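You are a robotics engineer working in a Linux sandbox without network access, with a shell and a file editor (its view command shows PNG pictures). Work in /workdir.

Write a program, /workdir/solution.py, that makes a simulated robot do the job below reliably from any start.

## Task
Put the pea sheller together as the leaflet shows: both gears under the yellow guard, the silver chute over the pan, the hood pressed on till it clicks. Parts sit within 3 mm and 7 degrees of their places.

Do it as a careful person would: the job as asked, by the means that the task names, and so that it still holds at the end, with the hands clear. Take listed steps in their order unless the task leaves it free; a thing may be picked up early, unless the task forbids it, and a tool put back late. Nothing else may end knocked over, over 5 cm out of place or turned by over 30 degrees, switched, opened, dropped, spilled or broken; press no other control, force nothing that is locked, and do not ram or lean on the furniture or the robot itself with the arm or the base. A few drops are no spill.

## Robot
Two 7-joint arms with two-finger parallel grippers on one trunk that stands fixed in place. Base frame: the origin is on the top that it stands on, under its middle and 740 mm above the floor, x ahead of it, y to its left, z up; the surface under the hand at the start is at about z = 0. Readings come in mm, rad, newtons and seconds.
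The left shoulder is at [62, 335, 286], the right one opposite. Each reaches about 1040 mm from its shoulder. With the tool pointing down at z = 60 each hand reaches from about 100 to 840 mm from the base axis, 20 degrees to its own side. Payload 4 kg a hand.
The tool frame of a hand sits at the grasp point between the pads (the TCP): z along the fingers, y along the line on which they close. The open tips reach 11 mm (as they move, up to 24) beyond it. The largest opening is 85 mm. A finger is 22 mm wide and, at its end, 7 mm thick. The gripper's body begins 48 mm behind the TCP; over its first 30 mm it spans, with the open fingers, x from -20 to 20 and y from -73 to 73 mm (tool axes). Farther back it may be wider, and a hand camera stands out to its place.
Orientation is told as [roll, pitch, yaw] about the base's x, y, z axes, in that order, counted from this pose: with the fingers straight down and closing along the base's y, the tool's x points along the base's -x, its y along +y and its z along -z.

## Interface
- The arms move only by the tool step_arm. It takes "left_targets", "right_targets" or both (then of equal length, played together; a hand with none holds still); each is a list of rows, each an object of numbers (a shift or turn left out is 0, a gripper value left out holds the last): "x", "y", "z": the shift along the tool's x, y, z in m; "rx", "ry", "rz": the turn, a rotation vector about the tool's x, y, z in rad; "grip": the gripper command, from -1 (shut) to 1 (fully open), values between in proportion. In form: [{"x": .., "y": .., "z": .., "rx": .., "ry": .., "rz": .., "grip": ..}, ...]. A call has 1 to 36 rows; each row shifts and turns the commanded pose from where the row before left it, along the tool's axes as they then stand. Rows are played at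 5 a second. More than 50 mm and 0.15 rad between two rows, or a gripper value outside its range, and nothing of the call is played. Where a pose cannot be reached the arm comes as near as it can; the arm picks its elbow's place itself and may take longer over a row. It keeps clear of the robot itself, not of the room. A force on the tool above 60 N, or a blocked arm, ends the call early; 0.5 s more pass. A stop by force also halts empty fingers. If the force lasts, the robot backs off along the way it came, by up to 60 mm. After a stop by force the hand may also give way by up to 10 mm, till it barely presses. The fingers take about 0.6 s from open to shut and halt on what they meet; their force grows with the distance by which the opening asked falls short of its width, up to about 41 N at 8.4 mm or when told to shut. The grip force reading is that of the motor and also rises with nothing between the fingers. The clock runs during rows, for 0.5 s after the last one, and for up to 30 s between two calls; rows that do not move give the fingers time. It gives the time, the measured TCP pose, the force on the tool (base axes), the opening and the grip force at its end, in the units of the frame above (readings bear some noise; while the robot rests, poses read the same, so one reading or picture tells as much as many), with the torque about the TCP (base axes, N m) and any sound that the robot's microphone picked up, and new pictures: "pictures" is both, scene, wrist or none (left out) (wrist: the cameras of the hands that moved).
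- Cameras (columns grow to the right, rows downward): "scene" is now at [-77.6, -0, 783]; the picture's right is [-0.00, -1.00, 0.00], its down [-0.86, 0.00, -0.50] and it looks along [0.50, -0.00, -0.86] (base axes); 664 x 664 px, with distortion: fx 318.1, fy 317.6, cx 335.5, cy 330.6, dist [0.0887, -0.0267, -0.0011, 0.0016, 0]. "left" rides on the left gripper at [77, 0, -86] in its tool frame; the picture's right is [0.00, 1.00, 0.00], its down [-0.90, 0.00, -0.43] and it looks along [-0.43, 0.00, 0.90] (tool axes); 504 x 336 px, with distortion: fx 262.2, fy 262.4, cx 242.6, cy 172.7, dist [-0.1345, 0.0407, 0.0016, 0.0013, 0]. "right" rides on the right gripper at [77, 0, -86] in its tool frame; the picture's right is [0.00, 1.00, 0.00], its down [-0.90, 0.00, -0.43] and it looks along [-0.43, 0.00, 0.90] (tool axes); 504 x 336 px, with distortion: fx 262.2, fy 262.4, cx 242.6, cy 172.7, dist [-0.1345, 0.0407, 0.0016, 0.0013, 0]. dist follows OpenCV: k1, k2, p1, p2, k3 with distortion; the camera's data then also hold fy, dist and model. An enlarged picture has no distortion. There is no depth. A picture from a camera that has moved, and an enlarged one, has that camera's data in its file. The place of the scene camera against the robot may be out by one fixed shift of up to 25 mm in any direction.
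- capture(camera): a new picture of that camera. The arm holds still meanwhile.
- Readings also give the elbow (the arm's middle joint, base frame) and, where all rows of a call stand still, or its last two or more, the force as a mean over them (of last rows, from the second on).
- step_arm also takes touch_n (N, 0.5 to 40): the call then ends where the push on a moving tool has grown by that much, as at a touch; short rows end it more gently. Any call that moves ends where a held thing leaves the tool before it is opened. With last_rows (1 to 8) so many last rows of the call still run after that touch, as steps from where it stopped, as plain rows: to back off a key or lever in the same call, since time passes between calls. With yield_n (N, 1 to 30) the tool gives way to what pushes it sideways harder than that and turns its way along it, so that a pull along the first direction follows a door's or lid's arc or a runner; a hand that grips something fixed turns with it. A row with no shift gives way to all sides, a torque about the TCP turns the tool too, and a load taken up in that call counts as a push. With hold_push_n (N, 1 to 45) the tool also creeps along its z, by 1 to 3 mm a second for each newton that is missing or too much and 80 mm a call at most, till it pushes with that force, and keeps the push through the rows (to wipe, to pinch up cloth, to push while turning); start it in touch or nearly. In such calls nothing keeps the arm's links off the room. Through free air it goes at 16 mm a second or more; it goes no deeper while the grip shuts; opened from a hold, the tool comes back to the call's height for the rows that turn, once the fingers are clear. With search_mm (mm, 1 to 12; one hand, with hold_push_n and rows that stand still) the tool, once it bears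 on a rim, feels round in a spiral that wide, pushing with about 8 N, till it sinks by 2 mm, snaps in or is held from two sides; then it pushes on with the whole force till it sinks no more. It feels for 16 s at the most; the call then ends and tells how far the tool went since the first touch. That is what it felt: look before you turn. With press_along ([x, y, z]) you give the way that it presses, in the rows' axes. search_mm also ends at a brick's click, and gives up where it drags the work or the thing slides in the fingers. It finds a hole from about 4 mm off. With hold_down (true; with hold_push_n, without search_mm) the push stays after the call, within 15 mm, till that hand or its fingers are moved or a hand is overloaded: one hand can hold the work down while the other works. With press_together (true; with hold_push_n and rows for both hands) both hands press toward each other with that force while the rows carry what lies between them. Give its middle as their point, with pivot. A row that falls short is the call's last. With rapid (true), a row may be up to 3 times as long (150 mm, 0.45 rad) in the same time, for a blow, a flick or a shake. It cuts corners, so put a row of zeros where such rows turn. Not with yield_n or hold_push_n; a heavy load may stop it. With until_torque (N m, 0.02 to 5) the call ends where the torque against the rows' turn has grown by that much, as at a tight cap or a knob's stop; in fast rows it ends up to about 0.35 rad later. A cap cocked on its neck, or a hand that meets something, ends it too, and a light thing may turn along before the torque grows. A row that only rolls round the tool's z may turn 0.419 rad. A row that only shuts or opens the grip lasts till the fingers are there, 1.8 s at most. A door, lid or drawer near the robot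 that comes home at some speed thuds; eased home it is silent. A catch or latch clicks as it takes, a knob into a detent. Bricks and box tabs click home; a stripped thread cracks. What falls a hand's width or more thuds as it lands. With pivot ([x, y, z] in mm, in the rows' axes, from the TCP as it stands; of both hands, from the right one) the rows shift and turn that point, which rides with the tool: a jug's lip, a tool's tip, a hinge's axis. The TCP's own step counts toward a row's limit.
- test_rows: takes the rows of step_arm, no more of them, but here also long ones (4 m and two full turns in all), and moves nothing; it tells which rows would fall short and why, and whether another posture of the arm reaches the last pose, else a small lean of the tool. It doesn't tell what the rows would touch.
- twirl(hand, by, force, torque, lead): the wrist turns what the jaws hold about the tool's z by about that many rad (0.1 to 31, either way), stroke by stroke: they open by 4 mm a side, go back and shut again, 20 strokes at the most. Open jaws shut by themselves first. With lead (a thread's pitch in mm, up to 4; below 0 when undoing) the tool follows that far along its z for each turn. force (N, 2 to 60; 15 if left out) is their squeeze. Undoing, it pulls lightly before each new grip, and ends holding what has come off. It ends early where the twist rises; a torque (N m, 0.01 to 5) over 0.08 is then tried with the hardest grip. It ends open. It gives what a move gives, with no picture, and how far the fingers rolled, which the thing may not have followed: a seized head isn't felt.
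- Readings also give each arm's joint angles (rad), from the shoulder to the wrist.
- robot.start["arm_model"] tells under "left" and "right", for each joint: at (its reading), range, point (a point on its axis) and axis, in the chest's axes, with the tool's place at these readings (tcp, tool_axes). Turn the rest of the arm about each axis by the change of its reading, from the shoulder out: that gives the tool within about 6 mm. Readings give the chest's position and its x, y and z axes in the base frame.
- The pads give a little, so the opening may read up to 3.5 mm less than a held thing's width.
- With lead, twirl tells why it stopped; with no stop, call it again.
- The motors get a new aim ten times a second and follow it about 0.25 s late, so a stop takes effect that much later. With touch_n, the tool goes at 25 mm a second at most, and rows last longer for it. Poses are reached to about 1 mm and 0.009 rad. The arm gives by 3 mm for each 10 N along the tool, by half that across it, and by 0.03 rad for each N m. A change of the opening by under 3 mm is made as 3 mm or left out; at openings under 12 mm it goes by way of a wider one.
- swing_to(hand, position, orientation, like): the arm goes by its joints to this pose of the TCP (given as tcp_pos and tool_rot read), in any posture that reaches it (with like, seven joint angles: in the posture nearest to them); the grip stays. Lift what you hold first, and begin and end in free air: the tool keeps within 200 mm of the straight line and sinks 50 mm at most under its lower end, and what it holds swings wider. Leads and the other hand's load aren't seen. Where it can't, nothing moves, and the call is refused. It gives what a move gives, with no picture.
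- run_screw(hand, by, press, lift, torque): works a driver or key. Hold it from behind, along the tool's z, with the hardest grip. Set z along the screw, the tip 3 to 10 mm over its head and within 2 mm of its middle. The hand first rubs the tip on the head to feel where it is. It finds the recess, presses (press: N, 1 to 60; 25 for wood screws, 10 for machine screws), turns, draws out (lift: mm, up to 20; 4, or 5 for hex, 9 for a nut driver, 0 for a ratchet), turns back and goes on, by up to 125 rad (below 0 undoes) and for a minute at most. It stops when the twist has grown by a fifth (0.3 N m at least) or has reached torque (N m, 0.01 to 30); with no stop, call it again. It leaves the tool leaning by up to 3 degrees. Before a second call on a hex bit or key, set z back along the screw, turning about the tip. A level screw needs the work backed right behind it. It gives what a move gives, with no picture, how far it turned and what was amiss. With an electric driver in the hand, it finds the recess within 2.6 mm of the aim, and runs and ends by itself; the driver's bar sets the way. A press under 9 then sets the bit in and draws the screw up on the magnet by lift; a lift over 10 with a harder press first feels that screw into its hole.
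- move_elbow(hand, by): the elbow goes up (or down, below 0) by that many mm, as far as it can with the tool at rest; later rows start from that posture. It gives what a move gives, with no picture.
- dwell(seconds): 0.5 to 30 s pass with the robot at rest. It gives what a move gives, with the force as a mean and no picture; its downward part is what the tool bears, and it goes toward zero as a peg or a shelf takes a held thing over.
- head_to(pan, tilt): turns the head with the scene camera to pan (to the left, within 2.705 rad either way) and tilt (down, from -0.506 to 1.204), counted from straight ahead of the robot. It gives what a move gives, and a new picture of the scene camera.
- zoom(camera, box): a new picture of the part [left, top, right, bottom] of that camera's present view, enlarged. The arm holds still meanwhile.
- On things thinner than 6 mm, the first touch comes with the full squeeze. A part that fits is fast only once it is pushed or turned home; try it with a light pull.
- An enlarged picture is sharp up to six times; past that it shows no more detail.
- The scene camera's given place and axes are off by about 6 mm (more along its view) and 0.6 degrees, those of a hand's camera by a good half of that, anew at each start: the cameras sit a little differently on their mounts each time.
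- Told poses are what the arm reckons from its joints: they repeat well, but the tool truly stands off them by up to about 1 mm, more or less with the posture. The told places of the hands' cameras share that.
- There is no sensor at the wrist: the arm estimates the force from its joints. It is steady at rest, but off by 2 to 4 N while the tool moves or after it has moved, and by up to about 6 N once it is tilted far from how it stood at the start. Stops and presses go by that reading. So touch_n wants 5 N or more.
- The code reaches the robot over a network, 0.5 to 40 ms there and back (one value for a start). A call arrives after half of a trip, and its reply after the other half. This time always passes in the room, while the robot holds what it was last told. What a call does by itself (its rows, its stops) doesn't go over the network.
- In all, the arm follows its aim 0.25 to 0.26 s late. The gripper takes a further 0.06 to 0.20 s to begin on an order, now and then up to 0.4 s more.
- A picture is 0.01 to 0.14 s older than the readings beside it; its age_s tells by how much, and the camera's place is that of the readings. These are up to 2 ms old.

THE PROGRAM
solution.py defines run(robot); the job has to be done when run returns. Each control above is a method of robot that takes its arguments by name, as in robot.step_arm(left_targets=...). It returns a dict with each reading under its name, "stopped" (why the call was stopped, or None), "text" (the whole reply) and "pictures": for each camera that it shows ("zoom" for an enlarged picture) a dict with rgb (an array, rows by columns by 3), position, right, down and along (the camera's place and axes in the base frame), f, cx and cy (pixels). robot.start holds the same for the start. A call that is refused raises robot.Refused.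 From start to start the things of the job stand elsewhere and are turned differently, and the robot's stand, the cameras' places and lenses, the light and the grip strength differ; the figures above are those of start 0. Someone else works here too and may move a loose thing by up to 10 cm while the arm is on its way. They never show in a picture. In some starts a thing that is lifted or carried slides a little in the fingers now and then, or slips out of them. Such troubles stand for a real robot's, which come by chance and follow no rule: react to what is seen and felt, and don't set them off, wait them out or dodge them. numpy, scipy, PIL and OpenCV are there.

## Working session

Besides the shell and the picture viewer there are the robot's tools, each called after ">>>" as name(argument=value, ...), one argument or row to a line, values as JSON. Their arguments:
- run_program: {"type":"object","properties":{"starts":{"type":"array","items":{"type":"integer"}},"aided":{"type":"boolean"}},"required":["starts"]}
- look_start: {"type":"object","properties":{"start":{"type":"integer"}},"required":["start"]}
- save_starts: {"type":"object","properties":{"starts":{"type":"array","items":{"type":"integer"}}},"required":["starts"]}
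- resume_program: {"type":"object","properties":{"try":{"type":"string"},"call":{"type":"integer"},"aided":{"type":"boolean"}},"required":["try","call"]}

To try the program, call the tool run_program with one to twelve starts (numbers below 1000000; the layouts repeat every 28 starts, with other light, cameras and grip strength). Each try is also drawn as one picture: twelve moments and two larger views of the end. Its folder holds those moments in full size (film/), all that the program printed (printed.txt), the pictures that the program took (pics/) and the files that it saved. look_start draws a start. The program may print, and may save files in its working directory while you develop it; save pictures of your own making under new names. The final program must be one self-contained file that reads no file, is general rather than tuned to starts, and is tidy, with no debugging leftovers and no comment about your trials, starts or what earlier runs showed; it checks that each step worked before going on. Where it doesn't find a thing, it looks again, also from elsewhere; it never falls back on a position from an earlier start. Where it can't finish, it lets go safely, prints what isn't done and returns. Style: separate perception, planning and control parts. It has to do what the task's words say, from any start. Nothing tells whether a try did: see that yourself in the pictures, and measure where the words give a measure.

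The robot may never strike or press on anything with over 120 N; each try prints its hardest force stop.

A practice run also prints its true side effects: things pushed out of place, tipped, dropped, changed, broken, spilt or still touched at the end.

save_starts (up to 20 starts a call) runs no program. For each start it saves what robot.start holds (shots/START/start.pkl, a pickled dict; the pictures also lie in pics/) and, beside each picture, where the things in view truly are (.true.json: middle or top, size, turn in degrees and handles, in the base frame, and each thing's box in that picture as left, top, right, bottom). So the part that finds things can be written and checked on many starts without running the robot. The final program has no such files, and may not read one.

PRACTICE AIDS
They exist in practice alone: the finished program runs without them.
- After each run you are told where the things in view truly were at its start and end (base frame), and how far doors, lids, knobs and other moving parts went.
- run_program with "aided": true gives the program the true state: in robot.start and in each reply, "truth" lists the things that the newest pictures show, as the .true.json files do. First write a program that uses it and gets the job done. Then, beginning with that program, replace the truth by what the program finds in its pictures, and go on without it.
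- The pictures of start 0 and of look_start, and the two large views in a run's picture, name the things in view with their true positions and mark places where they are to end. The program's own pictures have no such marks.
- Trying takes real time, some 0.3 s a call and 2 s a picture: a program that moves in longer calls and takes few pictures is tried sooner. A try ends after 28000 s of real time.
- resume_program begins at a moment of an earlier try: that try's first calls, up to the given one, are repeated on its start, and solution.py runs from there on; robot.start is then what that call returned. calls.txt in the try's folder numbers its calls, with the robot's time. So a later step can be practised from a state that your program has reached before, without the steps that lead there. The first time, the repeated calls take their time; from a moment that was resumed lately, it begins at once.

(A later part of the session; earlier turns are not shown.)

```bash
cd /workdir; sed -n 360,680p src/30_perception.py
```

```text
    colour, texture = quartered(view.paint(shape.paint)), view.texture
    rows, columns = np.nonzero(cv2.dilate(texture.sum(axis=2), np.ones((9, 9), np.uint8)) > .05)
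    points = view.points_at(np.c_[columns, rows] * 4 + 1.5, Z * (floor + 3))
    free = np.zeros_like(colour)
    free[rows, columns] = allowed(points) & in_sight(points, view.eye, view.hiders)
    xx, yy, xy = np.moveaxis(cv2.GaussianBlur(texture * free[..., None], (0, 0), size / 2), -1, 0)
    corners = np.maximum(xx + yy - np.hypot(xx - yy, 2 * xy), 0)
    likely = np.sqrt(corners * size) * cv2.GaussianBlur(colour * free, (0, 0), size / 2.5)
    peaks = (likely >= cv2.dilate(likely, np.ones((int(size) | 3,) * 2, np.uint8))) & (likely > .12)
    rows, columns = np.nonzero(peaks)
    order = np.argsort(-likely[rows, columns])[:most]
    return view.points_at(np.c_[columns, rows][order] * 4 + 1.5, height)


def overlap(view, *pair):
    """Whether two bodies would take up much the same place in a view."""
    return any(other.hides(2 * apply(one.pose, thinned(one.shape.skin, 150)) - view.eye, view.eye, 2).mean() > .5
               for one, other in (pair, pair[::-1]))


def discover(view, wanted, allowed, floor=0.0, anyhow=False, claims=()):
    """The wanted things that a view shows, up to so many of each kind, lying as they usually do or 'anyhow'.
    Where several kinds fit one thing the fullest fit has it; 'claims' are earlier sightings that compete for it."""
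    wanted, claims, hiders, tried, found = dict(wanted), list(claims), view.hiders, [], []

    def scan(kind):
        downs = [down for down in kind.downs if anyhow or kind.readiness(down) > .99]
        for point in blobs(view, kind, floor, functools.partial(allowed, kind), wanted[kind] + 5):
            if sum(other is kind and seen.score > CLEAR and seen.shown > .75 for other, seen in claims) >= wanted[kind]:
                return
            if all(other is not kind or np.linalg.norm(point - spot) > 6 for other, spot in tried):
                tried.append((kind, point))
                claims.append((kind, locate_lying(view, kind, point, 7 + .45 * kind.shape.radius, downs, floor)))

    for least in (CLEAR, CLEAR, SURE, SURE):
        for kind in wanted:
            if wanted[kind] > sum(other is kind and seen.score > least for other, seen in claims):
                scan(kind)
        for kind, seen in sorted(claims, key=lambda claim: -likelihood(*claim)):
            thing = Thing(kind.shape, seen.pose, 3, kind)
            if wanted[kind] > 0 and seen.score + .05 * seen.colours > least + .05:
                claims.remove((kind, seen))
                if not any(overlap(view, thing, other) for other in found):
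                    wanted[kind] -= 1
                    found.append(thing)
        view.hiders = hiders + found
    return found


def discover_leaflet(view, allowed):
    """The leaflet's pose, or None. Its sheet is found as a patch of printed paper, and then fitted by its border."""
    blank = cv2.morphologyEx(cv2.blur(view.rgb, (3, 3)), cv2.MORPH_CLOSE, np.ones((35, 35), np.uint8))
    red, blue, light = hues_of(quartered(blank))
    ink = cv2.GaussianBlur(ramp(light - hues_of(quartered(view.rgb))[2], .05, .15), (0, 0), 4)
    bright = ramp(light - np.percentile(light, 99), -.4, -.2) * ramp(light - view.light, .1, .3)
    paper = np.pad(grey(red, blue) * bright * ramp(ink, .03, .15), 1)
    corners = LEAFLET.shape.prisms[0].verts[[0, 1, 4]]
    across, up = (grid.reshape(-1, 1) for grid in np.meshgrid(*[np.linspace(-.06, 1.06, 10)] * 2))
    sheet = corners[0] + across * (corners[2] - corners[0]) + up * (corners[1] - corners[0])
    inside = ((np.abs(across - .5) < .5) & (np.abs(up - .5) < .5))[:, 0]
    weights = np.where(inside, 1 / inside.sum(), -1 / (~inside).sum())

    def paper_at(points):
        column, row = np.moveaxis(np.clip(view.pixels(points) / 4 + 1, 0, np.array(paper.shape[::-1]) - 1), -1, 0)
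        return paper[row.astype(int), column.astype(int)]
    spots = np.stack(np.meshgrid(np.arange(0, 1100, 15.), np.arange(-800, 800, 15.), 0.), axis=-1).reshape(-1, 3)
    spots = spots[allowed(spots) & (paper_at(spots + Z * sheet[:, 2].mean()) > .3)]
    if not len(spots):
        return None
    yaws = np.arange(90) * np.pi / 45
    merits = np.array([paper_at(spots[:, None] + apply(planar(0, 0, yaw), sheet)) @ weights for yaw in yaws])
    if merits.max() < .6:
        return None
    yaw, spot = np.unravel_index(merits.argmax(), merits.shape)
    blank = View(blank, view.f, view.middle, view.camera, view.hiders, view.light)
    return refine(blank, LEAFLET.shape, planar(*spots[spot, :2], yaws[yaw]), (15, 15, .1, 3e-4, 3e-4, .05), 14).pose


def lookalikes(kind, at):
    """The pose, and those that a poor view may have taken for it."""
    if kind is GUARD:
        return [at, at @ pose(kind.shape.centre) @ HALF_TURN @ pose(-kind.shape.centre)]
    if kind is CRANK:
        return [at, at @ pose(rotation=turn(X * (np.pi + np.sign(at[2, 1]) * .164)))]
    return [at]


def turned_about(at, point, rotvec):
    return pose(point, turn(rotvec)) @ pose(-point) @ at


def locate_near(view, kind, at, reach):
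    """Look for a lying thing that was last seen at a pose."""
    middle = apply(at, kind.shape.middle)
    guesses = [[turned_about(alike, middle, Z * yaw) for yaw in turn_steps(kind.shape, .3)]
               for alike in lookalikes(kind, at)]
    return likeliest(view, kind, [locate(view, kind.shape, group, reach, lying_spread(kind)) for group in guesses])


def backing(view, shape, at, rival):
    """How well a view bears out those edges of a shape at a pose that it wouldn't have at a rival pose;
    a half if there are none."""
    (_, pixels, across, _), (_, others, ways, _) = (outline(view, shape, one, 900) for one in (at, rival))
    grain = view.grain(apply(at, shape.middle))
    gaps, near = (pixels[:, None] - others) * grain, max(1, 2.5 * grain)
    shared = ((np.abs(across @ ways.T) > .85) & (np.abs(np.sum(gaps * across[:, None], axis=2)) < near)
              & (np.linalg.norm(gaps, axis=2) < near + 1.5 * shape.step))
    own = ~shared.any(axis=1)
    return (support(view, pixels[own], across[own], grain).sum() + 3) / (own.sum() + 6) if own.any() else .5


def right_way_round(view, kind, seen):
    """A sighting, or its reverse if the few edges in which the two differ speak for that."""
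    if kind not in REVERSALS:
        return seen
    shape = kind.shape
    reverse = seen.pose @ turned_about(np.eye(4), shape.middle, REVERSALS[kind] * np.pi)
    other = refine(view, shape, reverse, lying_spread(kind), 1.5)
    lead = backing(view, shape, other.pose, seen.pose) - backing(view, shape, seen.pose, other.pose)
    return grounded(view, kind, other) if lead > .04 and other.score > seen.score - .2 else seen


def locate_held(view, kind, tool, grip):
    """Look for a part between the pads, where it may have slid or swung since it was at 'grip' in the tool's axes."""
    axes, pads = tool[:3, :3], apply(tool, 16 * Z)
    alikes = lookalikes(kind, tool @ grip) if kind is GUARD else [tool @ grip]

    def within(swing, slides):
        guesses = [shifted(turned_about(alike, pads, axes[:, 1] * angle), axes[:, 2] * slide)
                   for alike in alikes for angle in turn_steps(kind.shape, swing) for slide in slides]
        return locate(view, kind.shape, guesses, (1.5, 4 + 14 * swing), (3, .4, 3, .015, .1, .015), axes)
    still = refine(view, kind.shape, tool @ grip, (3, .4, 3, .015, .03, .015), 2, axes)
    near, far = within(.07, (0, 2)), within(.45, (0, -3, 3, 6, 9))
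    return max(near, far, still, key=lambda seen: seen.score - .02 * (seen is not near)
               - .3 * min(angle_between(seen.pose, alike) for alike in alikes))


def locate_seated(view, kind, seat):
    """Look for a part at its seat or, if it isn't plainly there, caught above it. A crank may still be swinging."""
    shape = PLAIN.shape if kind is CRANK else kind.shape
    spread = (1, 1, 1, .02, .02, .02)
    home = refine(view, shape, seat, spread, 2)
    caught = locate(view, shape, [shifted(seat, Z * height) for height in range(4, 65, 4)], 3, spread)
    return caught if caught.score > home.score + .15 else home


def locate_knocked(view, kind, seat):
    """Look for a part at its seat or, if it isn't plainly there, riding up on the seat's rim."""
    home, middle = refine(view, kind.shape, seat, (1, 1, 1, .02, .02, .02), 2), apply(seat, kind.shape.middle)
    tilts = itertools.product((-.2, -.1, 0, .1, .2), repeat=3)
    guesses = [shifted(turned_about(seat, middle, tilt), 4 * Z) for tilt in tilts]
    knocked = locate(view, kind.shape, guesses, 15, (5, 5, 4, .1, .1, .1))
    return knocked if knocked.score > home.score + .08 else home


@functools.cache
def aspects(shape):
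    """Directions all round a shape and, for each, what shows from there: points on edges, the edges' directions,
    and points in the shape's own colour. The points count from its middle."""
    heights, angles = np.linspace(-.995, .995, 200), 2.4 * np.arange(200)
    directions = np.c_[np.c_[np.cos(angles), np.sin(angles)] * np.sqrt(1 - heights ** 2)[:, None], heights]
    table = []
    for eye in shape.middle + 280 * directions:
        (points, tangents), (skin, paints) = shape.edges_seen(eye, 400), shape.skin_seen(eye, 100)
        skin = np.vstack([skin[paints == shape.paint], shape.middle])
        table.append([rows[np.linspace(0, len(rows) - 1, count).astype(int)]
                      for rows, count in ((points - shape.middle, 72), (tangents, 72), (skin - shape.middle, 24))])
    return [np.array(column, np.float32) for column in (directions, *zip(*table))]


def strange_strokes(view):
    """A view's strokes, without those that the known bodies account for."""
    known = np.zeros(view.strokes.shape, np.uint8)
    for body in view.hiders:
        rest = View(view.rgb, view.f, view.middle, view.camera, [b for b in view.hiders if b is not body], view.light)
        _, pixels, across, _ = outline(rest, body.shape, body.pose, 4000)
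        known[(facing_of(across), *np.round(pixels).astype(int).T[::-1])] = 1
    known = np.array([cv2.dilate(layer, np.ones((5, 5), np.uint8)) for layer in known])
    return view.strokes * (1 - .7 * (known | np.roll(known, 1, axis=0) | np.roll(known, -1, axis=0)))


def merits(view, strokes, shape, places, rotations):
    """Roughly how well each of many poses of a shape, given by its middle and its rotation, goes with a view."""
    directions, edges, tangents, skin = aspects(shape)
    places = apply(inverse(view.camera), places).astype(np.float32)
    axes = (np.swapaxes(rotations, 1, 2) @ view.camera[:3, :3]).astype(np.float32)
    aspect = np.argmin((axes @ places[..., None])[..., 0] @ directions.T, axis=1)

    def at(points):
        local = points[aspect] @ axes + places[:, None]
        pixels = (local[..., :2] / local[..., 2:] * view.f + view.middle + .5).astype(int)
        return tuple(np.moveaxis(np.clip(pixels, 0, np.array(view.rgb.shape[1::-1]) - 1), -1, 0)[::-1])
    facing = facing_of((tangents[aspect] @ axes)[..., 1::-1] * (-1, 1))
    return strokes[(facing, *at(edges))].mean(axis=1) * (.1 + view.paint(shape.paint)[at(skin)].mean(axis=1))


def best_apart(places, merit, cell, each, most):
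    """The indices of the most deserving places, up to 'each' from any one cell of a grid."""
    order = np.argsort(-merit)
    cells = np.unique(np.round(places[order] / cell), axis=0, return_inverse=True)[1].ravel()
    grouped = np.argsort(cells, kind='stable')
    rank = np.empty_like(grouped)
    rank[grouped] = np.arange(len(cells)) - np.searchsorted(cells[grouped], cells[grouped])
    return order[rank < each][:most]


class Dragnet:
    """A search in several views for a part that may lie in any way, on or in the bodies round a point.
    Many poses are drawn by lot, and the best are varied again and again in finer and finer pictures."""

    def __init__(self, views, kind, centre, bodies, lots):
        self.views, self.kind, self.centre, self.bodies, self.lots = views, kind, centre, bodies, lots
        self.shape = PLAIN.shape if kind is CRANK else kind.shape
        self.size = np.linalg.norm(self.shape.verts - self.shape.middle, axis=1).max()

    def seeds(self, patches):
        """Places close to a support where the views show edges in the part's colour, and each view's say there."""
        places = self.centre + self.lots.uniform((-150, -150, -70), (150, 150, 110), (100000, 3))
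        room = np.min([places[:, 2]] + [body.shape.distance(apply(inverse(body.pose), places))
                                        for body in self.bodies], axis=0)
        places = places[(room > 4) & (room < .8 * self.size)]
        say = np.array([.15 + .85 * view.shows(places) for view in self.views])
        say, votes = say / np.maximum(say.sum(axis=0), 2), 0
        for (patch, strokes), weight in zip(patches, say):
            blur = functools.partial(cv2.GaussianBlur, ksize=(0, 0), sigmaX=.3 * self.size / patch.grain(self.centre))
            likely = blur(patch.paint(self.shape.paint) * blur(strokes.max(axis=0).astype(np.float32)))
            votes += weight * likely[tuple(np.clip(patch.pixels(places), 0, len(likely) - 1).astype(int).T[::-1])]
        chosen = np.repeat(best_apart(places, votes, .7 * self.size, 3, 1500), 30)
        return places[chosen], say[:, chosen]

    def attitudes(self, count):
        """Rotations, of which half are those of a part that lies on a level support."""
        level = np.array([self.kind.resting(down, 0, 0, yaw)[:3, :3]
                          for down in self.kind.downs for yaw in np.arange(48) * np.pi / 24])
        rotations = Rotation.from_quat(self.lots.normal(size=(count, 4))).as_matrix()
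        rotations[::2] = self.lots.choice(level, len(rotations[::2]))
        return rotations

    def guesses(self):
        """Some likely poses, in many different places."""
        places = None
        for grain, each, most, noise in ((min(self.size / 16, 2.4), 50, 1500, .3), (min(self.size / 22, 1.8), 10, 300, .18),
                                         (min(self.size / 32, 1.3), 3, 75, .08)):
            crops = [view.crop(self.centre, 170, grain) for view in self.views]
            patches = [(patch, strange_strokes(patch)) for patch in crops]

            def merit_of(at, turned, weights):
                return sum(weight * merits(*patch, self.shape, at, turned) for patch, weight in zip(patches, weights))
            if places is None:
                places, say = self.seeds(patches)
                rotations = self.attitudes(len(places))
            kept = best_apart(places, merit_of(places, rotations, say), self.size, each, most)
            places, rotations, say, brood = places[kept], rotations[kept], say[:, kept], min(60, 9000 // most)
            for _ in range(4):
                steps = self.lots.normal(0, noise, (len(kept), brood, 6)) * np.linspace(0, 1, brood)[:, None]
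                steps = steps.reshape(-1, 6)
                places = np.repeat(places, brood, axis=0) + steps[:, :3] * self.size / 2
                rotations = Rotation.from_rotvec(steps[:, 3:]).as_matrix() @ np.repeat(rotations, brood, axis=0)
                merit = merit_of(places, rotations, np.repeat(say, brood, axis=1))
                best = merit.reshape(-1, brood).argmax(axis=1) + brood * np.arange(len(kept))
                places, rotations, merit = places[best], rotations[best], merit[best]
        return [pose(places[k] - rotations[k] @ self.shape.middle, rotations[k])
                for k in best_apart(places, merit, self.size, 2, 36)]

    def judged(self, shape, at):
        seen = [judge(view, shape, at) for view in self.views]
        shown = np.array([one.shown for one in seen])
        return Sighting(at, shown @ [one.score for one in seen] / max(shown.sum(), 1.2), shown.mean())

    def fitted(self, shape, guess):
        pivot = pose(apply(guess, shape.middle))
        rest = inverse(pivot) @ guess
        x = adjust(shape, self.views, lambda x, _: pivot @ nudge(x) @ rest, (5, 5, 5, .2, .2, .2), (2.5, 2, 1.6, 1.3, 1))
        return self.judged(shape, pivot @ nudge(x) @ rest)

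    def haul(self, hunches=()):
        """The best sighting. 'Hunches' are poses that are worth a try in any case."""
        shape = self.kind.shape
        found = max((self.fitted(self.shape, guess) for guess in (*self.guesses(), *hunches)), key=score_of).pose
        turns = [np.eye(4)] + [turned_about(np.eye(4), self.shape.middle, axis * np.pi) for axis in (X, Y, Z)]
        if self.kind is CRANK:
            turns = sorted((way @ pose(rotation=turn(X * roll)) for way in turns[::3] for roll in np.arange(0, 6.3, .1)),
                           key=lambda way: -self.judged(shape, found @ way).score)[:4]
        return max((self.fitted(shape, found @ way) for way in turns), key=score_of)


def calibrate(views, frame, spread):
    """The frame's pose, and the hand camera's error on its mount, from that camera's views of the frame."""
    spread, corners = np.r_[spread, 3.5, 3.5, 3.5, .008, .008, .008], thinned(FRAME.shape.verts, 20)
    rough = [(view, locate_near(view, FRAME, frame, 18)) for view in views]

    def placing(x, view):
        return view.camera @ inverse(nudge(x[6:])) @ inverse(view.camera) @ frame @ nudge(x[:6])

    def misses(x):
        gaps = [view.pixels(apply(placing(x, view), corners)) - view.pixels(apply(seen.pose, corners))
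                for view, seen in rough if seen.score > SURE]
        return np.r_[np.ravel(gaps) / 3, x / spread]
    start = least_squares(misses, np.zeros(12), x_scale=spread).x
    x = adjust(FRAME.shape, views, placing, spread, (3, 2.5, 2, 1.5, 1, 1, .7), start)
    score = np.mean([judge(view, FRAME.shape, placing(x, view)).score for view in views])
    return frame @ nudge(x[:6]), nudge(x[6:]), score


def stitched(tiles):
    """One view from enlarged pictures that a camera took from one place."""
    f = max(tile.f for tile in tiles)
    corners = [(np.array([(0, 0), tile.rgb.shape[1::-1]]) - tile.middle) * f / tile.f for tile in tiles]
    lo, hi = np.min(corners, axis=(0, 1)), np.max(corners, axis=(0, 1))
    rgb = np.zeros((*(hi - lo).astype(int)[::-1], 3), np.uint8)
    for tile in tiles:
        scale = f / tile.f
        cv2.warpAffine(tile.rgb, np.c_[np.eye(2) * scale, -lo - scale * tile.middle], rgb.shape[1::-1], rgb,
                       cv2.INTER_CUBIC, cv2.BORDER_TRANSPARENT)
    return View(rgb, f, -lo, tiles[0].camera, tiles[0].hiders)
```

```bash
cd /workdir; sed -n 1,300p src/60_job.py
```

```text
# =============================================================================================
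# The job
# =============================================================================================

class Setback(Exception):
    """Something went wrong that another attempt may mend."""


class Stuck(Exception):
    """The job can't go on."""


class Mover:
    """Takes the hands from place to place, and notices when that fails."""

    def __init__(self, rig, planner):
        self.rig, self.planner = rig, planner
        self.fall = None        # where a part was last lost from the fingers

    def check_load(self, arm):
        if arm.load and arm.width < arm.load.width - 4.2:
            name, arm.load, self.fall = arm.load.kind.name, None, arm.tool[:3, 3]
            raise Setback(f'the {name} slipped out of the fingers')

    def follow(self, arm, path, stride=47):
        arrived = self.rig.travel(arm, path, stride)
        if self.rig.blocked:
            self.planner.leeway = -12
        self.check_load(arm)
        if not arrived:
            raise Setback(f'the {arm.name} hand fell short of where it was sent')

    def try_going(self, arm, goals):
        """Go to the first of these poses to which there is a way; that pose, or None."""
        for goal in goals:
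            path = self.planner.route(arm, goal)
            if path:
                self.follow(arm, path)
                return goal
        return None

    def go(self, arm, *goals):
        """Go to one of these poses, if need be by way of home; that pose."""
        goal = self.try_going(arm, goals)
        if goal is None and not arm.at_home:
            self.park(arm)
            goal = self.try_going(arm, goals)
        if goal is None:
            raise Setback(f'the {arm.name} hand has no clear way')
        return goal

    def park(self, arm):
        if arm.at_home:
            return
        path = self.planner.way_home(arm)
        if not path:
            raise Setback(f'the {arm.name} hand has no clear way home')
        self.follow(arm, path)
        self.rig.settle(arm)
        self.check_load(arm)
        if not arm.at_home and self.try_going(arm, [arm.home]) is None:
            raise Setback(f'the {arm.name} arm could not swing home')

    def clear_way_for(self, arm):
        for other in self.rig.arms:
            if other is not arm:
                self.park(other)


class Scout:
    """Finds out where things are, and keeps the bench's record of them true."""

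    def __init__(self, mover, cameras, bench):
        self.mover, self.planner, self.arms = mover, mover.planner, mover.rig.arms
        self.cameras, self.bench = cameras, bench
        self.calibrated = []
        self.mirages = []       # the kind and the place of each sighting that a closer look disproved

    def in_reach(self, points):
        reach = np.min([np.linalg.norm(points[:, :2] - arm.chain.shoulder[:2], axis=1) for arm in self.arms], axis=0)
        return (reach < 1080) & (points[:, 0] > -80)

    def overview(self):
        for arm in self.arms:
            self.mover.park(arm)
        return self.cameras.overview()

    def first_views(self):
        """The table as the head sees it, and then as each hand does from high above."""
        yield self.overview()
        for arm in self.arms:
            self.mover.clear_way_for(arm)
            ahead = np.array([450, .3 * arm.chain.shoulder[1], 0])
            if self.mover.try_going(arm, self.planner.lookouts(arm, ahead, 520, [(1.6, 0), (.4, 0)])) is not None:
                yield self.cameras.all_round(arm)

    def find_frame(self):
        for view in self.first_views():
            self.find_leaflet(view)
            for frame in discover(view, {FRAME: 1}, lambda kind, points: self.in_reach(points)):
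                self.bench.frame = Body(FRAME.shape, planar(*frame.pose[:2, 3], yaw_of(frame.pose)))
                self.bench.ground += footprint(self.bench.frame)
                return True
        raise Setback('the frame is not in sight')

    def find_leaflet(self, view):
        at = discover_leaflet(view, self.in_reach)
        if at is not None:
            self.bench.loose = [thing for thing in self.bench.loose if thing.kind is not LEAFLET]
            self.bench.loose.append(Thing(LEAFLET.shape, planar(*at[:2, 3], yaw_of(at)), 8, LEAFLET))

    def circle(self, arm, body, **options):
        """Views of a body from up to four sides."""
        self.mover.clear_way_for(arm)
        for bearing, tilt in ((.5, 0), (1.6, .3), (2.7, -.2), (3.8, .1)):
            middle = apply(body.pose, 72 * Z)
            bearings = itertools.product((bearing, bearing - .35, bearing + .35), (tilt, tilt - .3, tilt + .3))
            if self.mover.try_going(arm, self.planner.lookouts(arm, middle, 290, bearings)) is not None:
                yield self.cameras.close_up(arm, [middle], 135, **options)

    def calibrate(self, arm):
        """Look at the frame from all sides, to learn where it is and how the hand's camera sits on its mount."""
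        frame, views = self.bench.frame, []
        for view in self.circle(arm, frame, but=frame):
            views.append(view)
            if not self.calibrated and len(views) == 1:
                seen = locate_near(views[0], FRAME, frame.pose, 50)
                if seen.score < SURE:
                    views.clear()
                    continue
                correction = planar(*seen.pose[:2, 3], yaw_of(seen.pose)) @ inverse(frame.pose)
                for body in self.bench.bodies():
                    body.pose = correction @ body.pose
        spread = (2, 2, .3, .002, .002, .003) if self.calibrated else (6, 6, .3, .002, .002, .03)
        at, error, score = calibrate(views, frame.pose, spread) if len(views) > 1 else (None, None, 0)
        if score < SURE:
            raise Setback(f"the {arm.name} hand's camera could not be checked against the frame")
        self.cameras.errors[arm.name] = self.cameras.errors[arm.name] @ error
        if not self.calibrated:
            frame.pose = at
        arm.correct((frame.pose - at)[:3, 3])
        self.calibrated.append(arm)
        return True

    def correct_overview(self, view):
        """Correct the scene camera's pose by where it shows the frame."""
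        frame = self.bench.frame.pose
        view.hiders += self.bench.seated
        seen = locate_near(view, FRAME, frame, 50)
        if seen.score > SURE - .15:
            error = inverse(view.camera) @ frame @ inverse(seen.pose) @ view.camera
            self.cameras.errors['scene'] = self.cameras.errors['scene'] @ error
            view.camera = view.camera @ error
        view.hiders.append(Body(FRAME.shape, frame, 2))

    def take_stock(self, view):
        """Check the known things against a view, and look in it for those that are missing."""
        fixed, things, claims = view.hiders, list(self.bench.loose), []
        for thing in things:
            view.hiders = fixed + [other for other in things if other is not thing]
            seen = thing.kind is not LEAFLET and refine(view, thing.shape, thing.pose, lying_spread(thing.kind), 3)
            if seen and seen.shown > .6:
                self.bench.loose.remove(thing)
                if seen.score > SURE - .08:
                    claims.append((thing.kind, replace(seen, pose=thing.pose, score=seen.score + .08)))
        view.hiders = fixed + [Body(thing.shape, thing.pose, max(4, thing.blur)) for thing in self.bench.loose]
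        for kinds in ((REST,), PARTS):
            self.look_for(view, kinds, claims=[claim for claim in claims if claim[0] in kinds])

    def look_for(self, view, kinds, floor=0.0, **options):
        def allowed(kind, points):
            fooled = sum(np.linalg.norm(points[:, :2] - spot[:2], axis=1) < 25
                         for other, spot in self.mirages if other is kind)
            return (fooled < 2) & self.in_reach(points) & (self.bench.on_board(points) == (floor > 0))
        for thing in discover(view, {kind: self.bench.missing(kind) for kind in kinds}, allowed, floor, **options):
            self.bench.add(thing.kind, thing.pose)

    def survey(self):
        view = self.overview()
        self.correct_overview(view)
        self.find_leaflet(view)
        self.take_stock(view)
        return view

    def search(self, view, kinds, looks):
        """Find the missing parts of these kinds, lying in any way: in an overview, and then with the hands'
        cameras, first at hidden places and where one fell."""
        grid = np.stack(np.meshgrid(np.arange(0, 1060, 30.), np.arange(-600, 500, 30.), 20.), axis=-1).reshape(-1, 3)
        grid = grid[self.in_reach(grid) & (self.bench.within_table(grid) > -110)]
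        grid = grid[[min(body.clearance(point[None]) for body in view.hiders) > 0 for point in grid]]
        need = np.where(view.shows(grid), .1, 1)
        if self.mover.fall is not None:
            need *= .05 + np.exp(-np.sum((grid - self.mover.fall)[:, :2] ** 2, axis=1) / 220 ** 2)
        for looks_left in range(looks, -1, -1):
            for floor in (0, BOARD_TOP):
                self.look_for(view, kinds, floor, anyhow=True)
            if not any(self.bench.missing(kind) for kind in kinds):
                return
            if looks_left:
                arm, seen = self.go_looking(grid, need)
                need[seen] *= .15
                view = self.cameras.all_round(arm)
                view.hiders += [self.bench.frame, *self.bench.seated]
                self.take_stock(view)
        self.mirages.clear()

    def go_looking(self, grid, need):
        """Take a hand to where it sees the most of the points that need a look; the arm, and those points."""
        options, bodies = [], self.bench.bodies() + [Body(HEAD_POST, np.eye(4))] + [arm.foot for arm in self.arms]
        for arm, target in itertools.product(self.arms, thinned(grid[need > .5 * need.max()], 12)):
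            for tool in self.planner.lookouts(arm, target, 330, [(.4, 0), (1.6, 0), (3.1, 0), (3.1, .6)]):
                local = apply(inverse(tool @ arm.mount), grid)
                seen = np.all(np.abs(local[:, :2]) < local[:, 2:] * (.75, .45), axis=1) & (local[:, 2] < 520)
                if self.planner.strain(arm, tool) < np.inf and seen.any():
                    seen[seen] = in_sight(grid[seen], apply(tool, arm.mount[:3, 3]), bodies)
                    options.append((need[seen].sum(), arm, tool, seen))
        for _, arm, tool, seen in sorted(options, key=lambda option: -option[0]):
            self.mover.clear_way_for(arm)
            if self.mover.try_going(arm, [tool]) is not None:
                return arm, seen
        raise Setback('there is nowhere left to look from')

    def look_closely(self, arm, thing):
        """Find a thing exactly, from a hand that stands before it."""
        kind = thing.kind
        view = self.cameras.close_up(arm, apply(thing.pose, kind.shape.verts), 24, but=thing)
        seen = locate_near(view, kind, thing.pose, 20)
        if seen.score < SURE + .08 or not kind.lies_ready(seen.pose):
            other = locate_lying(view, kind, thing.centre, 24, kind.downs, BOARD_TOP * self.bench.on_board(thing.centre))
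            seen = max(seen, other, key=lambda sighting: likelihood(kind, sighting))
        if seen.score < SURE:
            self.bench.loose.remove(thing)
            self.mirages.append((kind, thing.centre))
            raise Setback(f'the {kind.name} is not where it was seen')
        thing.pose = right_way_round(view, kind, seen).pose

    def check_grip(self, arm, also=()):
        """See how the part sits in the fingers; the view in which that was seen, with some other points."""
        load = arm.load
        view = self.cameras.close_up(arm, np.vstack([apply(arm.held().pose, load.kind.shape.verts), *also]), 14)
        seen = locate_held(view, load.kind, arm.tool, load.grip)
        if seen.score < SURE - .1:
            raise Setback(f'the {load.kind.name} is not seen in the fingers')
        load.grip = inverse(arm.tool) @ seen.pose
        view.hiders.append(arm.held())
        return view

    def check_aim(self, arm, step):
        """See the held part and its seat in one picture, and correct the arm's reckoning by it."""
        frame = self.bench.frame
        seat = apply(frame.pose, step.seat)
        view = self.check_grip(arm, [seat + 45 * way for way in (X, -X, Y, -Y)])
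        view.hiders.remove(frame)
        seen = refine(view, FRAME.shape, frame.pose, (1.5, 1.5, .4, .002, .002, .003), 2.6)
        if seen.shown > .1 and seen.score > SURE * ramp(seen.shown, .05, .3):
            arm.correct(seat - apply(seen.pose, step.seat))

    def face(self, arm, points, but=None):
        """Take a hand to where its camera sees the most of these points."""
        bodies, bearings = self.bench.bodies(but), itertools.product(np.arange(8) * np.pi / 4, (0, .35, -.35))
        tools = self.planner.lookouts(arm, points.mean(0), 230, bearings)
        self.mover.clear_way_for(arm)
        self.mover.go(arm, *sorted(tools, key=lambda at: -in_sight(points, apply(at, arm.mount[:3, 3]), bodies).sum()))

    def inspect(self, thing):
        """Find a thing and its neighbours exactly, with whichever hand gets a view of them."""
        for arm in sorted(self.arms, key=lambda arm: abs(np.linalg.norm(thing.centre - arm.chain.shoulder) - 600)):
            try:
                self.face(arm, apply(thing.pose, thinned(thing.shape.points, 150)), but=thing)
            except Setback:
                continue
            self.look_closely(arm, thing)
            view = self.cameras.close_up(arm, [thing.centre], ELBOW_ROOM)
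            for other in self.bench.loose:
                if other.kind is not LEAFLET and 0 < np.linalg.norm(other.centre - thing.centre) < ELBOW_ROOM:
                    view.hiders.remove(other)
                    seen = locate_near(view, other.kind, other.pose, 10)
                    other.pose = seen.pose if seen.score > CLEAR else other.pose
                    view.hiders.append(other)
            return

    def check_seat(self, arm, step, felt):
        """Whether a step's part is in its seat; one that is caught above it counts as loose again. If it was
        just 'felt' to go home, the first look is from where the hand is, and that decides what pictures can't."""
        seat, shape = self.bench.seat(step), step.kind.shape
        for from_here in (True, False) if felt else (False,):
            if not from_here:
                self.face(arm, apply(seat, thinned(shape.points, 150)))
            seen = locate_seated(self.cameras.close_up(arm, apply(seat, shape.verts), 20), step.kind, seat)
            home = np.linalg.norm(apply(seen.pose, shape.middle) - apply(seat, shape.middle)) < 4.5
            if home and seen.score > (SURE - .08 if felt else CLEAR - .03):
                break
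        else:
            if seen.score > SURE + .15:
                self.bench.add(step.kind, seen.pose)
            if seen.score > SURE + .15 or not felt:
                return False
        self.bench.seated.append(thing_at(step.kind, seat))
```

```bash
cd /workdir; sed -n 300,560p src/60_job.py
```

```text
        self.bench.seated.append(thing_at(step.kind, seat))
        return True

    def check_still_seated(self, arm, step):
        """Look whether a part that only stands in a low rim has been knocked out of it."""
        thing = self.bench.sitter(step)
        self.face(arm, apply(thing.pose, thinned(thing.shape.points, 150)), but=thing)
        view = self.cameras.close_up(arm, apply(thing.pose, thing.shape.verts), 35, but=thing)
        seen = locate_knocked(view, thing.kind, thing.pose)
        askew = gap_between(seen.pose, thing.pose) > 3 or angle_between(seen.pose, thing.pose) > .06
        if askew and seen.score > SURE + .05:
            self.bench.unseat(step, seen.pose)
        elif seen.score < SURE - .1 and seen.shown > .4:
            self.bench.seated.remove(thing)


class Job:
    """Handles the parts, step by step."""

    def __init__(self, robot):
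        self.rig = Rig(robot)
        self.arms = self.rig.arms
        self.bench = Bench(self.arms)
        self.planner = Planner(self.arms, self.bench, self.rig.reaches)
        self.mover = Mover(self.rig, self.planner)
        self.scout = Scout(self.mover, Cameras(self.rig, self.bench), self.bench)
        self.carriers = {}      # for each step, the arm that last set out for its seat
        self.checked_fall = None

    def approach(self, plan, things):
        """Bring a hand before one of these things and find it exactly; how 'plan' goes on from there, if at all."""
        for _ in range(4):
            transfer = plan(things)
            if transfer is None:
                return None
            arm, things = transfer.arm, [transfer.thing]
            self.mover.clear_way_for(arm)
            self.rig.open_to(arm, transfer.opening)
            self.mover.follow(arm, transfer.path)
            self.scout.look_closely(arm, transfer.thing)
            transfer = plan(things)
            if transfer and transfer.arm is arm and len(transfer.path) == 1:
                return transfer
        return None

    def next_move(self, step):
        """Stand ready to take a step's part or, if it can't be come at, to take a neighbour out of its way."""
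        known, plan = self.bench.known(step.kind), functools.partial(self.planner.transfer, step)
        things = [thing for thing in known if self.bench.on_board(thing.centre)] or known
        transfer = self.approach(plan, things)
        if not transfer:
            self.scout.inspect(things[0])
            transfer = self.approach(plan, things)
        if not transfer:
            neighbours = [other for other in self.bench.loose if other is not things[0] and other.kind in PARTS
                          and np.linalg.norm(other.centre - things[0].centre) < ELBOW_ROOM + other.shape.radius / 2]
            transfer = self.approach(functools.partial(self.planner.clearing, things[0]), neighbours)
        if not transfer:
            raise Setback(f'there is no way to take the {step.kind.name}')
        return transfer

    def pick(self, transfer):
        arm, thing, grasp = transfer.arm, transfer.thing, transfer.grasp
        tool, width = thing.pose @ grasp.closing, grasp.pinch.width
        self.rig.open_to(arm, transfer.opening)
        self.mover.follow(arm, [backed(tool, LOOK_BACK - 15)], 30)
        if not self.rig.feel(arm, tool, 5, 8):
            self.rig.travel(arm, [backed(tool, LOOK_BACK)], 15)
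            raise Setback(f'the fingers touched something at the {thing.kind.name}')
        self.rig.set_jaws(arm, max(width - thing.kind.squeeze, .3))
        if not width - 4 < arm.width < width + 2.5:
            self.rig.set_jaws(arm, transfer.opening)
            self.rig.travel(arm, [backed(tool, LOOK_BACK)], 15)
            raise Setback(f'the fingers did not close on the {thing.kind.name}')
        self.bench.take(thing)
        arm.load = Load(thing.kind, inverse(grasp.held), width)
        self.mover.follow(arm, [shifted(arm.tool, shift) for shift in transfer.lift], 10)

    def release(self, arm, spare, *retreat):
        """Open by that much, and go through these poses."""
        self.rig.set_jaws(arm, arm.load.width + spare)
        arm.load = None
        self.rig.travel(arm, list(retreat), 20)

    def lay_down(self, arm, spot):
        kind = arm.load.kind
        self.mover.go(arm, shifted(spot.release @ inverse(arm.load.grip), 25 * Z))
        with contextlib.suppress(Setback):
            self.scout.check_grip(arm)
        tool = spot.release @ inverse(arm.load.grip)
        if angle_between(tool, arm.tool) < .5 and height_of(tool, arm.load.width) > -5:
            self.mover.follow(arm, [shifted(tool, 15 * Z)], 20)
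        lowest = min(apply(arm.held().pose, kind.shape.verts)[:, 2].min() + 1, height_of(arm.tool, arm.load.width) - 1)
        self.rig.feel(arm, shifted(arm.tool, -Z * lowest), 3, 7)
        self.mover.check_load(arm)
        self.release(arm, 20, backed(arm.tool, 30), shifted(backed(arm.tool, 30), 35 * Z))
        self.bench.add(kind, spot.rest)

    def put_back(self, arm):
        """Lay down what the hand holds, wherever there is room."""
        spot = self.planner.way_down(arm)
        if not spot:
            self.mover.park(arm)
            spot = self.planner.way_down(arm)
        if not spot:
            raise Setback(f'there is no room to lay the {arm.load.kind.name} down')
        self.lay_down(arm, spot)

    def line_up(self, arm, step):
        """Hold the part right over its seat; the tool's pose when the part is seated."""
        hover = Z * (step.mouth + HOVER - step.seat[2])
        for _ in range(5):
            self.scout.check_aim(arm, step)
            held = inverse(arm.load.grip)
            target = min(self.planner.seat_poses(step), key=lambda at: angle_between(at @ held, arm.tool))
            if step.kind in (CRANK, PLAIN):
                roll = rotvec_of((target @ held)[:3, :3] @ arm.tool[:3, :3].T) @ target[:3, 0]
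                target = target @ pose(rotation=turn(-X * roll))
            tool = target @ held
            if not self.planner.can_seat(arm, step, target, held, arm.load.width, 0):
                raise Setback(f'the {step.kind.name} sits badly in the fingers')
            if gap_between(shifted(tool, hover), arm.tool) < 5 and angle_between(tool, arm.tool) < .07:
                return tool
            self.mover.go(arm, shifted(tool, hover))
        raise Setback(f"the {step.kind.name} won't keep still in the fingers")

    def lower(self, arm, step, tool):
        """Lower the part by feel; whether it got down to its seat."""
        def short():
            self.mover.check_load(arm)
            return arm.tool[2, 3] - tool[2, 3] - step.drop > 2.5
        self.rig.feel(arm, shifted(tool, Z * (step.drop or -1)), 3.5, 11)
        for _ in range(2):
            if short() and not step.drop:
                self.rig.probe(arm)
        return not short()

    def insert(self, arm, step, target):
        depth = step.mouth - step.seat[2]
        self.mover.go(arm, shifted(target @ inverse(arm.load.grip), Z * (depth + HOVER)))
        for offset in ((0, 0), (0, 0), (1.2, 0), (-1.2, 0)):
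            tool = shifted(self.line_up(arm, step), self.bench.frame.pose[:3, :2] @ offset)
            self.mover.follow(arm, [shifted(tool, Z * (depth + 4))], 8)
            if self.lower(arm, step, tool):
                return self.release(arm, 8, shifted(arm.tool, 15 * Z), shifted(arm.tool, max(depth + 35, 60) * Z))
            self.mover.follow(arm, [shifted(arm.tool, Z * (depth + HOVER - (arm.tool - tool)[2, 3]))], 10)
        raise Setback(f"the {step.kind.name} doesn't go down into its seat")

    def place(self, step):
        """Take a part to its seat, or to a better place on the table; whether it is then seated."""
        carrier = self.carriers.get(step)
        if carrier and self.bench.missing(step.kind) and self.scout.check_seat(carrier, step, False):
            return True
        if self.bench.missing(step.kind):
            self.scout.search(self.scout.survey(), [step.kind], 10)
        if not self.bench.known(step.kind):
            raise Setback(f'no {step.kind.name} is to be found')
        transfer = self.next_move(step)
        self.pick(transfer)
        if transfer.laying:
            self.lay_down(transfer.arm, transfer.laying)
            return False
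        self.carriers[step], self.rig.heard = transfer.arm, ''
        self.insert(transfer.arm, step, transfer.target)
        if not self.scout.check_seat(transfer.arm, step, True):
            raise Setback(f'the {step.kind.name} is caught above its seat')
        return True

    def press_home(self, step):
        """Press on the hood's handle with shut fingertips, harder and harder, until it clicks."""
        arm, frame = min(self.arms, key=lambda arm: arm.at_home), self.bench.frame.pose
        top = apply(frame, step.seat + Z * (HOOD.shape.hi[2] + tip_reach(0)))
        tools = [pose(top + 25 * Z, frame[:3, :3] @ turn(Z * k * np.pi / 2) @ TOOL_DOWN) for k in range(4)]
        self.rig.set_jaws(arm, 0)
        above = self.mover.go(arm, *sorted(tools, key=lambda tool: abs(spin_between(arm.tool, tool))))
        self.rig.feel(arm, shifted(above, -28 * Z), 3, 6)
        if abs(arm.tool[2, 3] - top[2]) < 4:
            for newtons in (15, 25, 35, 45):
                if not self.rig.heard_click():
                    self.rig.press(arm, newtons)
            if not self.rig.heard_click():
                self.rig.play(arm, between(arm.aim, shifted(arm.aim, -4.5 * Z), 1))
        self.rig.travel(arm, [shifted(arm.tool, 85 * Z)], 15)
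        self.rig.set_jaws(arm, 50)
        if not self.rig.heard_click():
            self.bench.unseat(step, self.bench.seat(step))
            raise Setback('the hood did not click')

    def attempt(self, step):
        """Make one move toward doing a step, or an earlier one that has come undone; whether all these are done."""
        undone = [other for other in STEPS[:STEPS.index(step) + 1] if not self.bench.sitter(other)]
        if undone and not (self.place(undone[0]) and len(undone) == 1):
            return False
        if step.kind is HOOD and not self.rig.heard_click():
            self.press_home(step)
        return True

    def recover(self):
        for arm in self.arms:
            if arm.load:
                self.put_back(arm)
        if self.mover.fall is not None and self.mover.fall is not self.checked_fall:
            self.checked_fall, arm = self.mover.fall, min(self.arms, key=lambda arm: arm.at_home)
            for step in STEPS:
                thing = self.bench.sitter(step)
                if thing and step.kind in (PAN, GUARD) and np.linalg.norm((thing.centre - self.mover.fall)[:2]) < 220:
                    self.scout.check_still_seated(arm, step)
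        if self.scout.calibrated:
            self.scout.survey()

    def persist(self, tries, action, *arguments):
        """Repeat an action until it says that it is done, recovering from setbacks."""
        trouble = None
        for _ in range(tries):
            try:
                if trouble:
                    self.recover()
                trouble = None
                if action(*arguments):
                    return
            except Setback as setback:
                print(f'Setback: {setback}.')
                trouble = setback
        raise Stuck(trouble or 'it takes too many moves')

    def prepare(self):
        self.persist(2, self.scout.find_frame)
        for arm in self.arms:
            self.persist(3, self.scout.calibrate, arm)
        with contextlib.suppress(Setback):
            self.scout.search(self.scout.survey(), PARTS, 4)

    def fit(self, step):
        self.persist(12, self.attempt, step)

    def wind_up(self):
        """Lay down whatever is still held, and take the hands away."""
        for arm in sorted(self.arms, key=lambda arm: arm.at_home):
            for _ in range(3):
                with contextlib.suppress(Setback):
                    if arm.load:
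                        self.put_back(arm)
                    self.mover.park(arm)


def run(robot):
    job, steps = Job(robot), list(STEPS)
    try:
        job.prepare()
        while steps:
            job.fit(steps[0])
            steps.pop(0)
    except Stuck as trouble:
        print(f'Stopped, as {trouble}. Not in place:', ', '.join(step.kind.name for step in steps))
    job.wind_up()
    if not steps:
        print('The pea sheller is put together, and its hood has clicked.')
```

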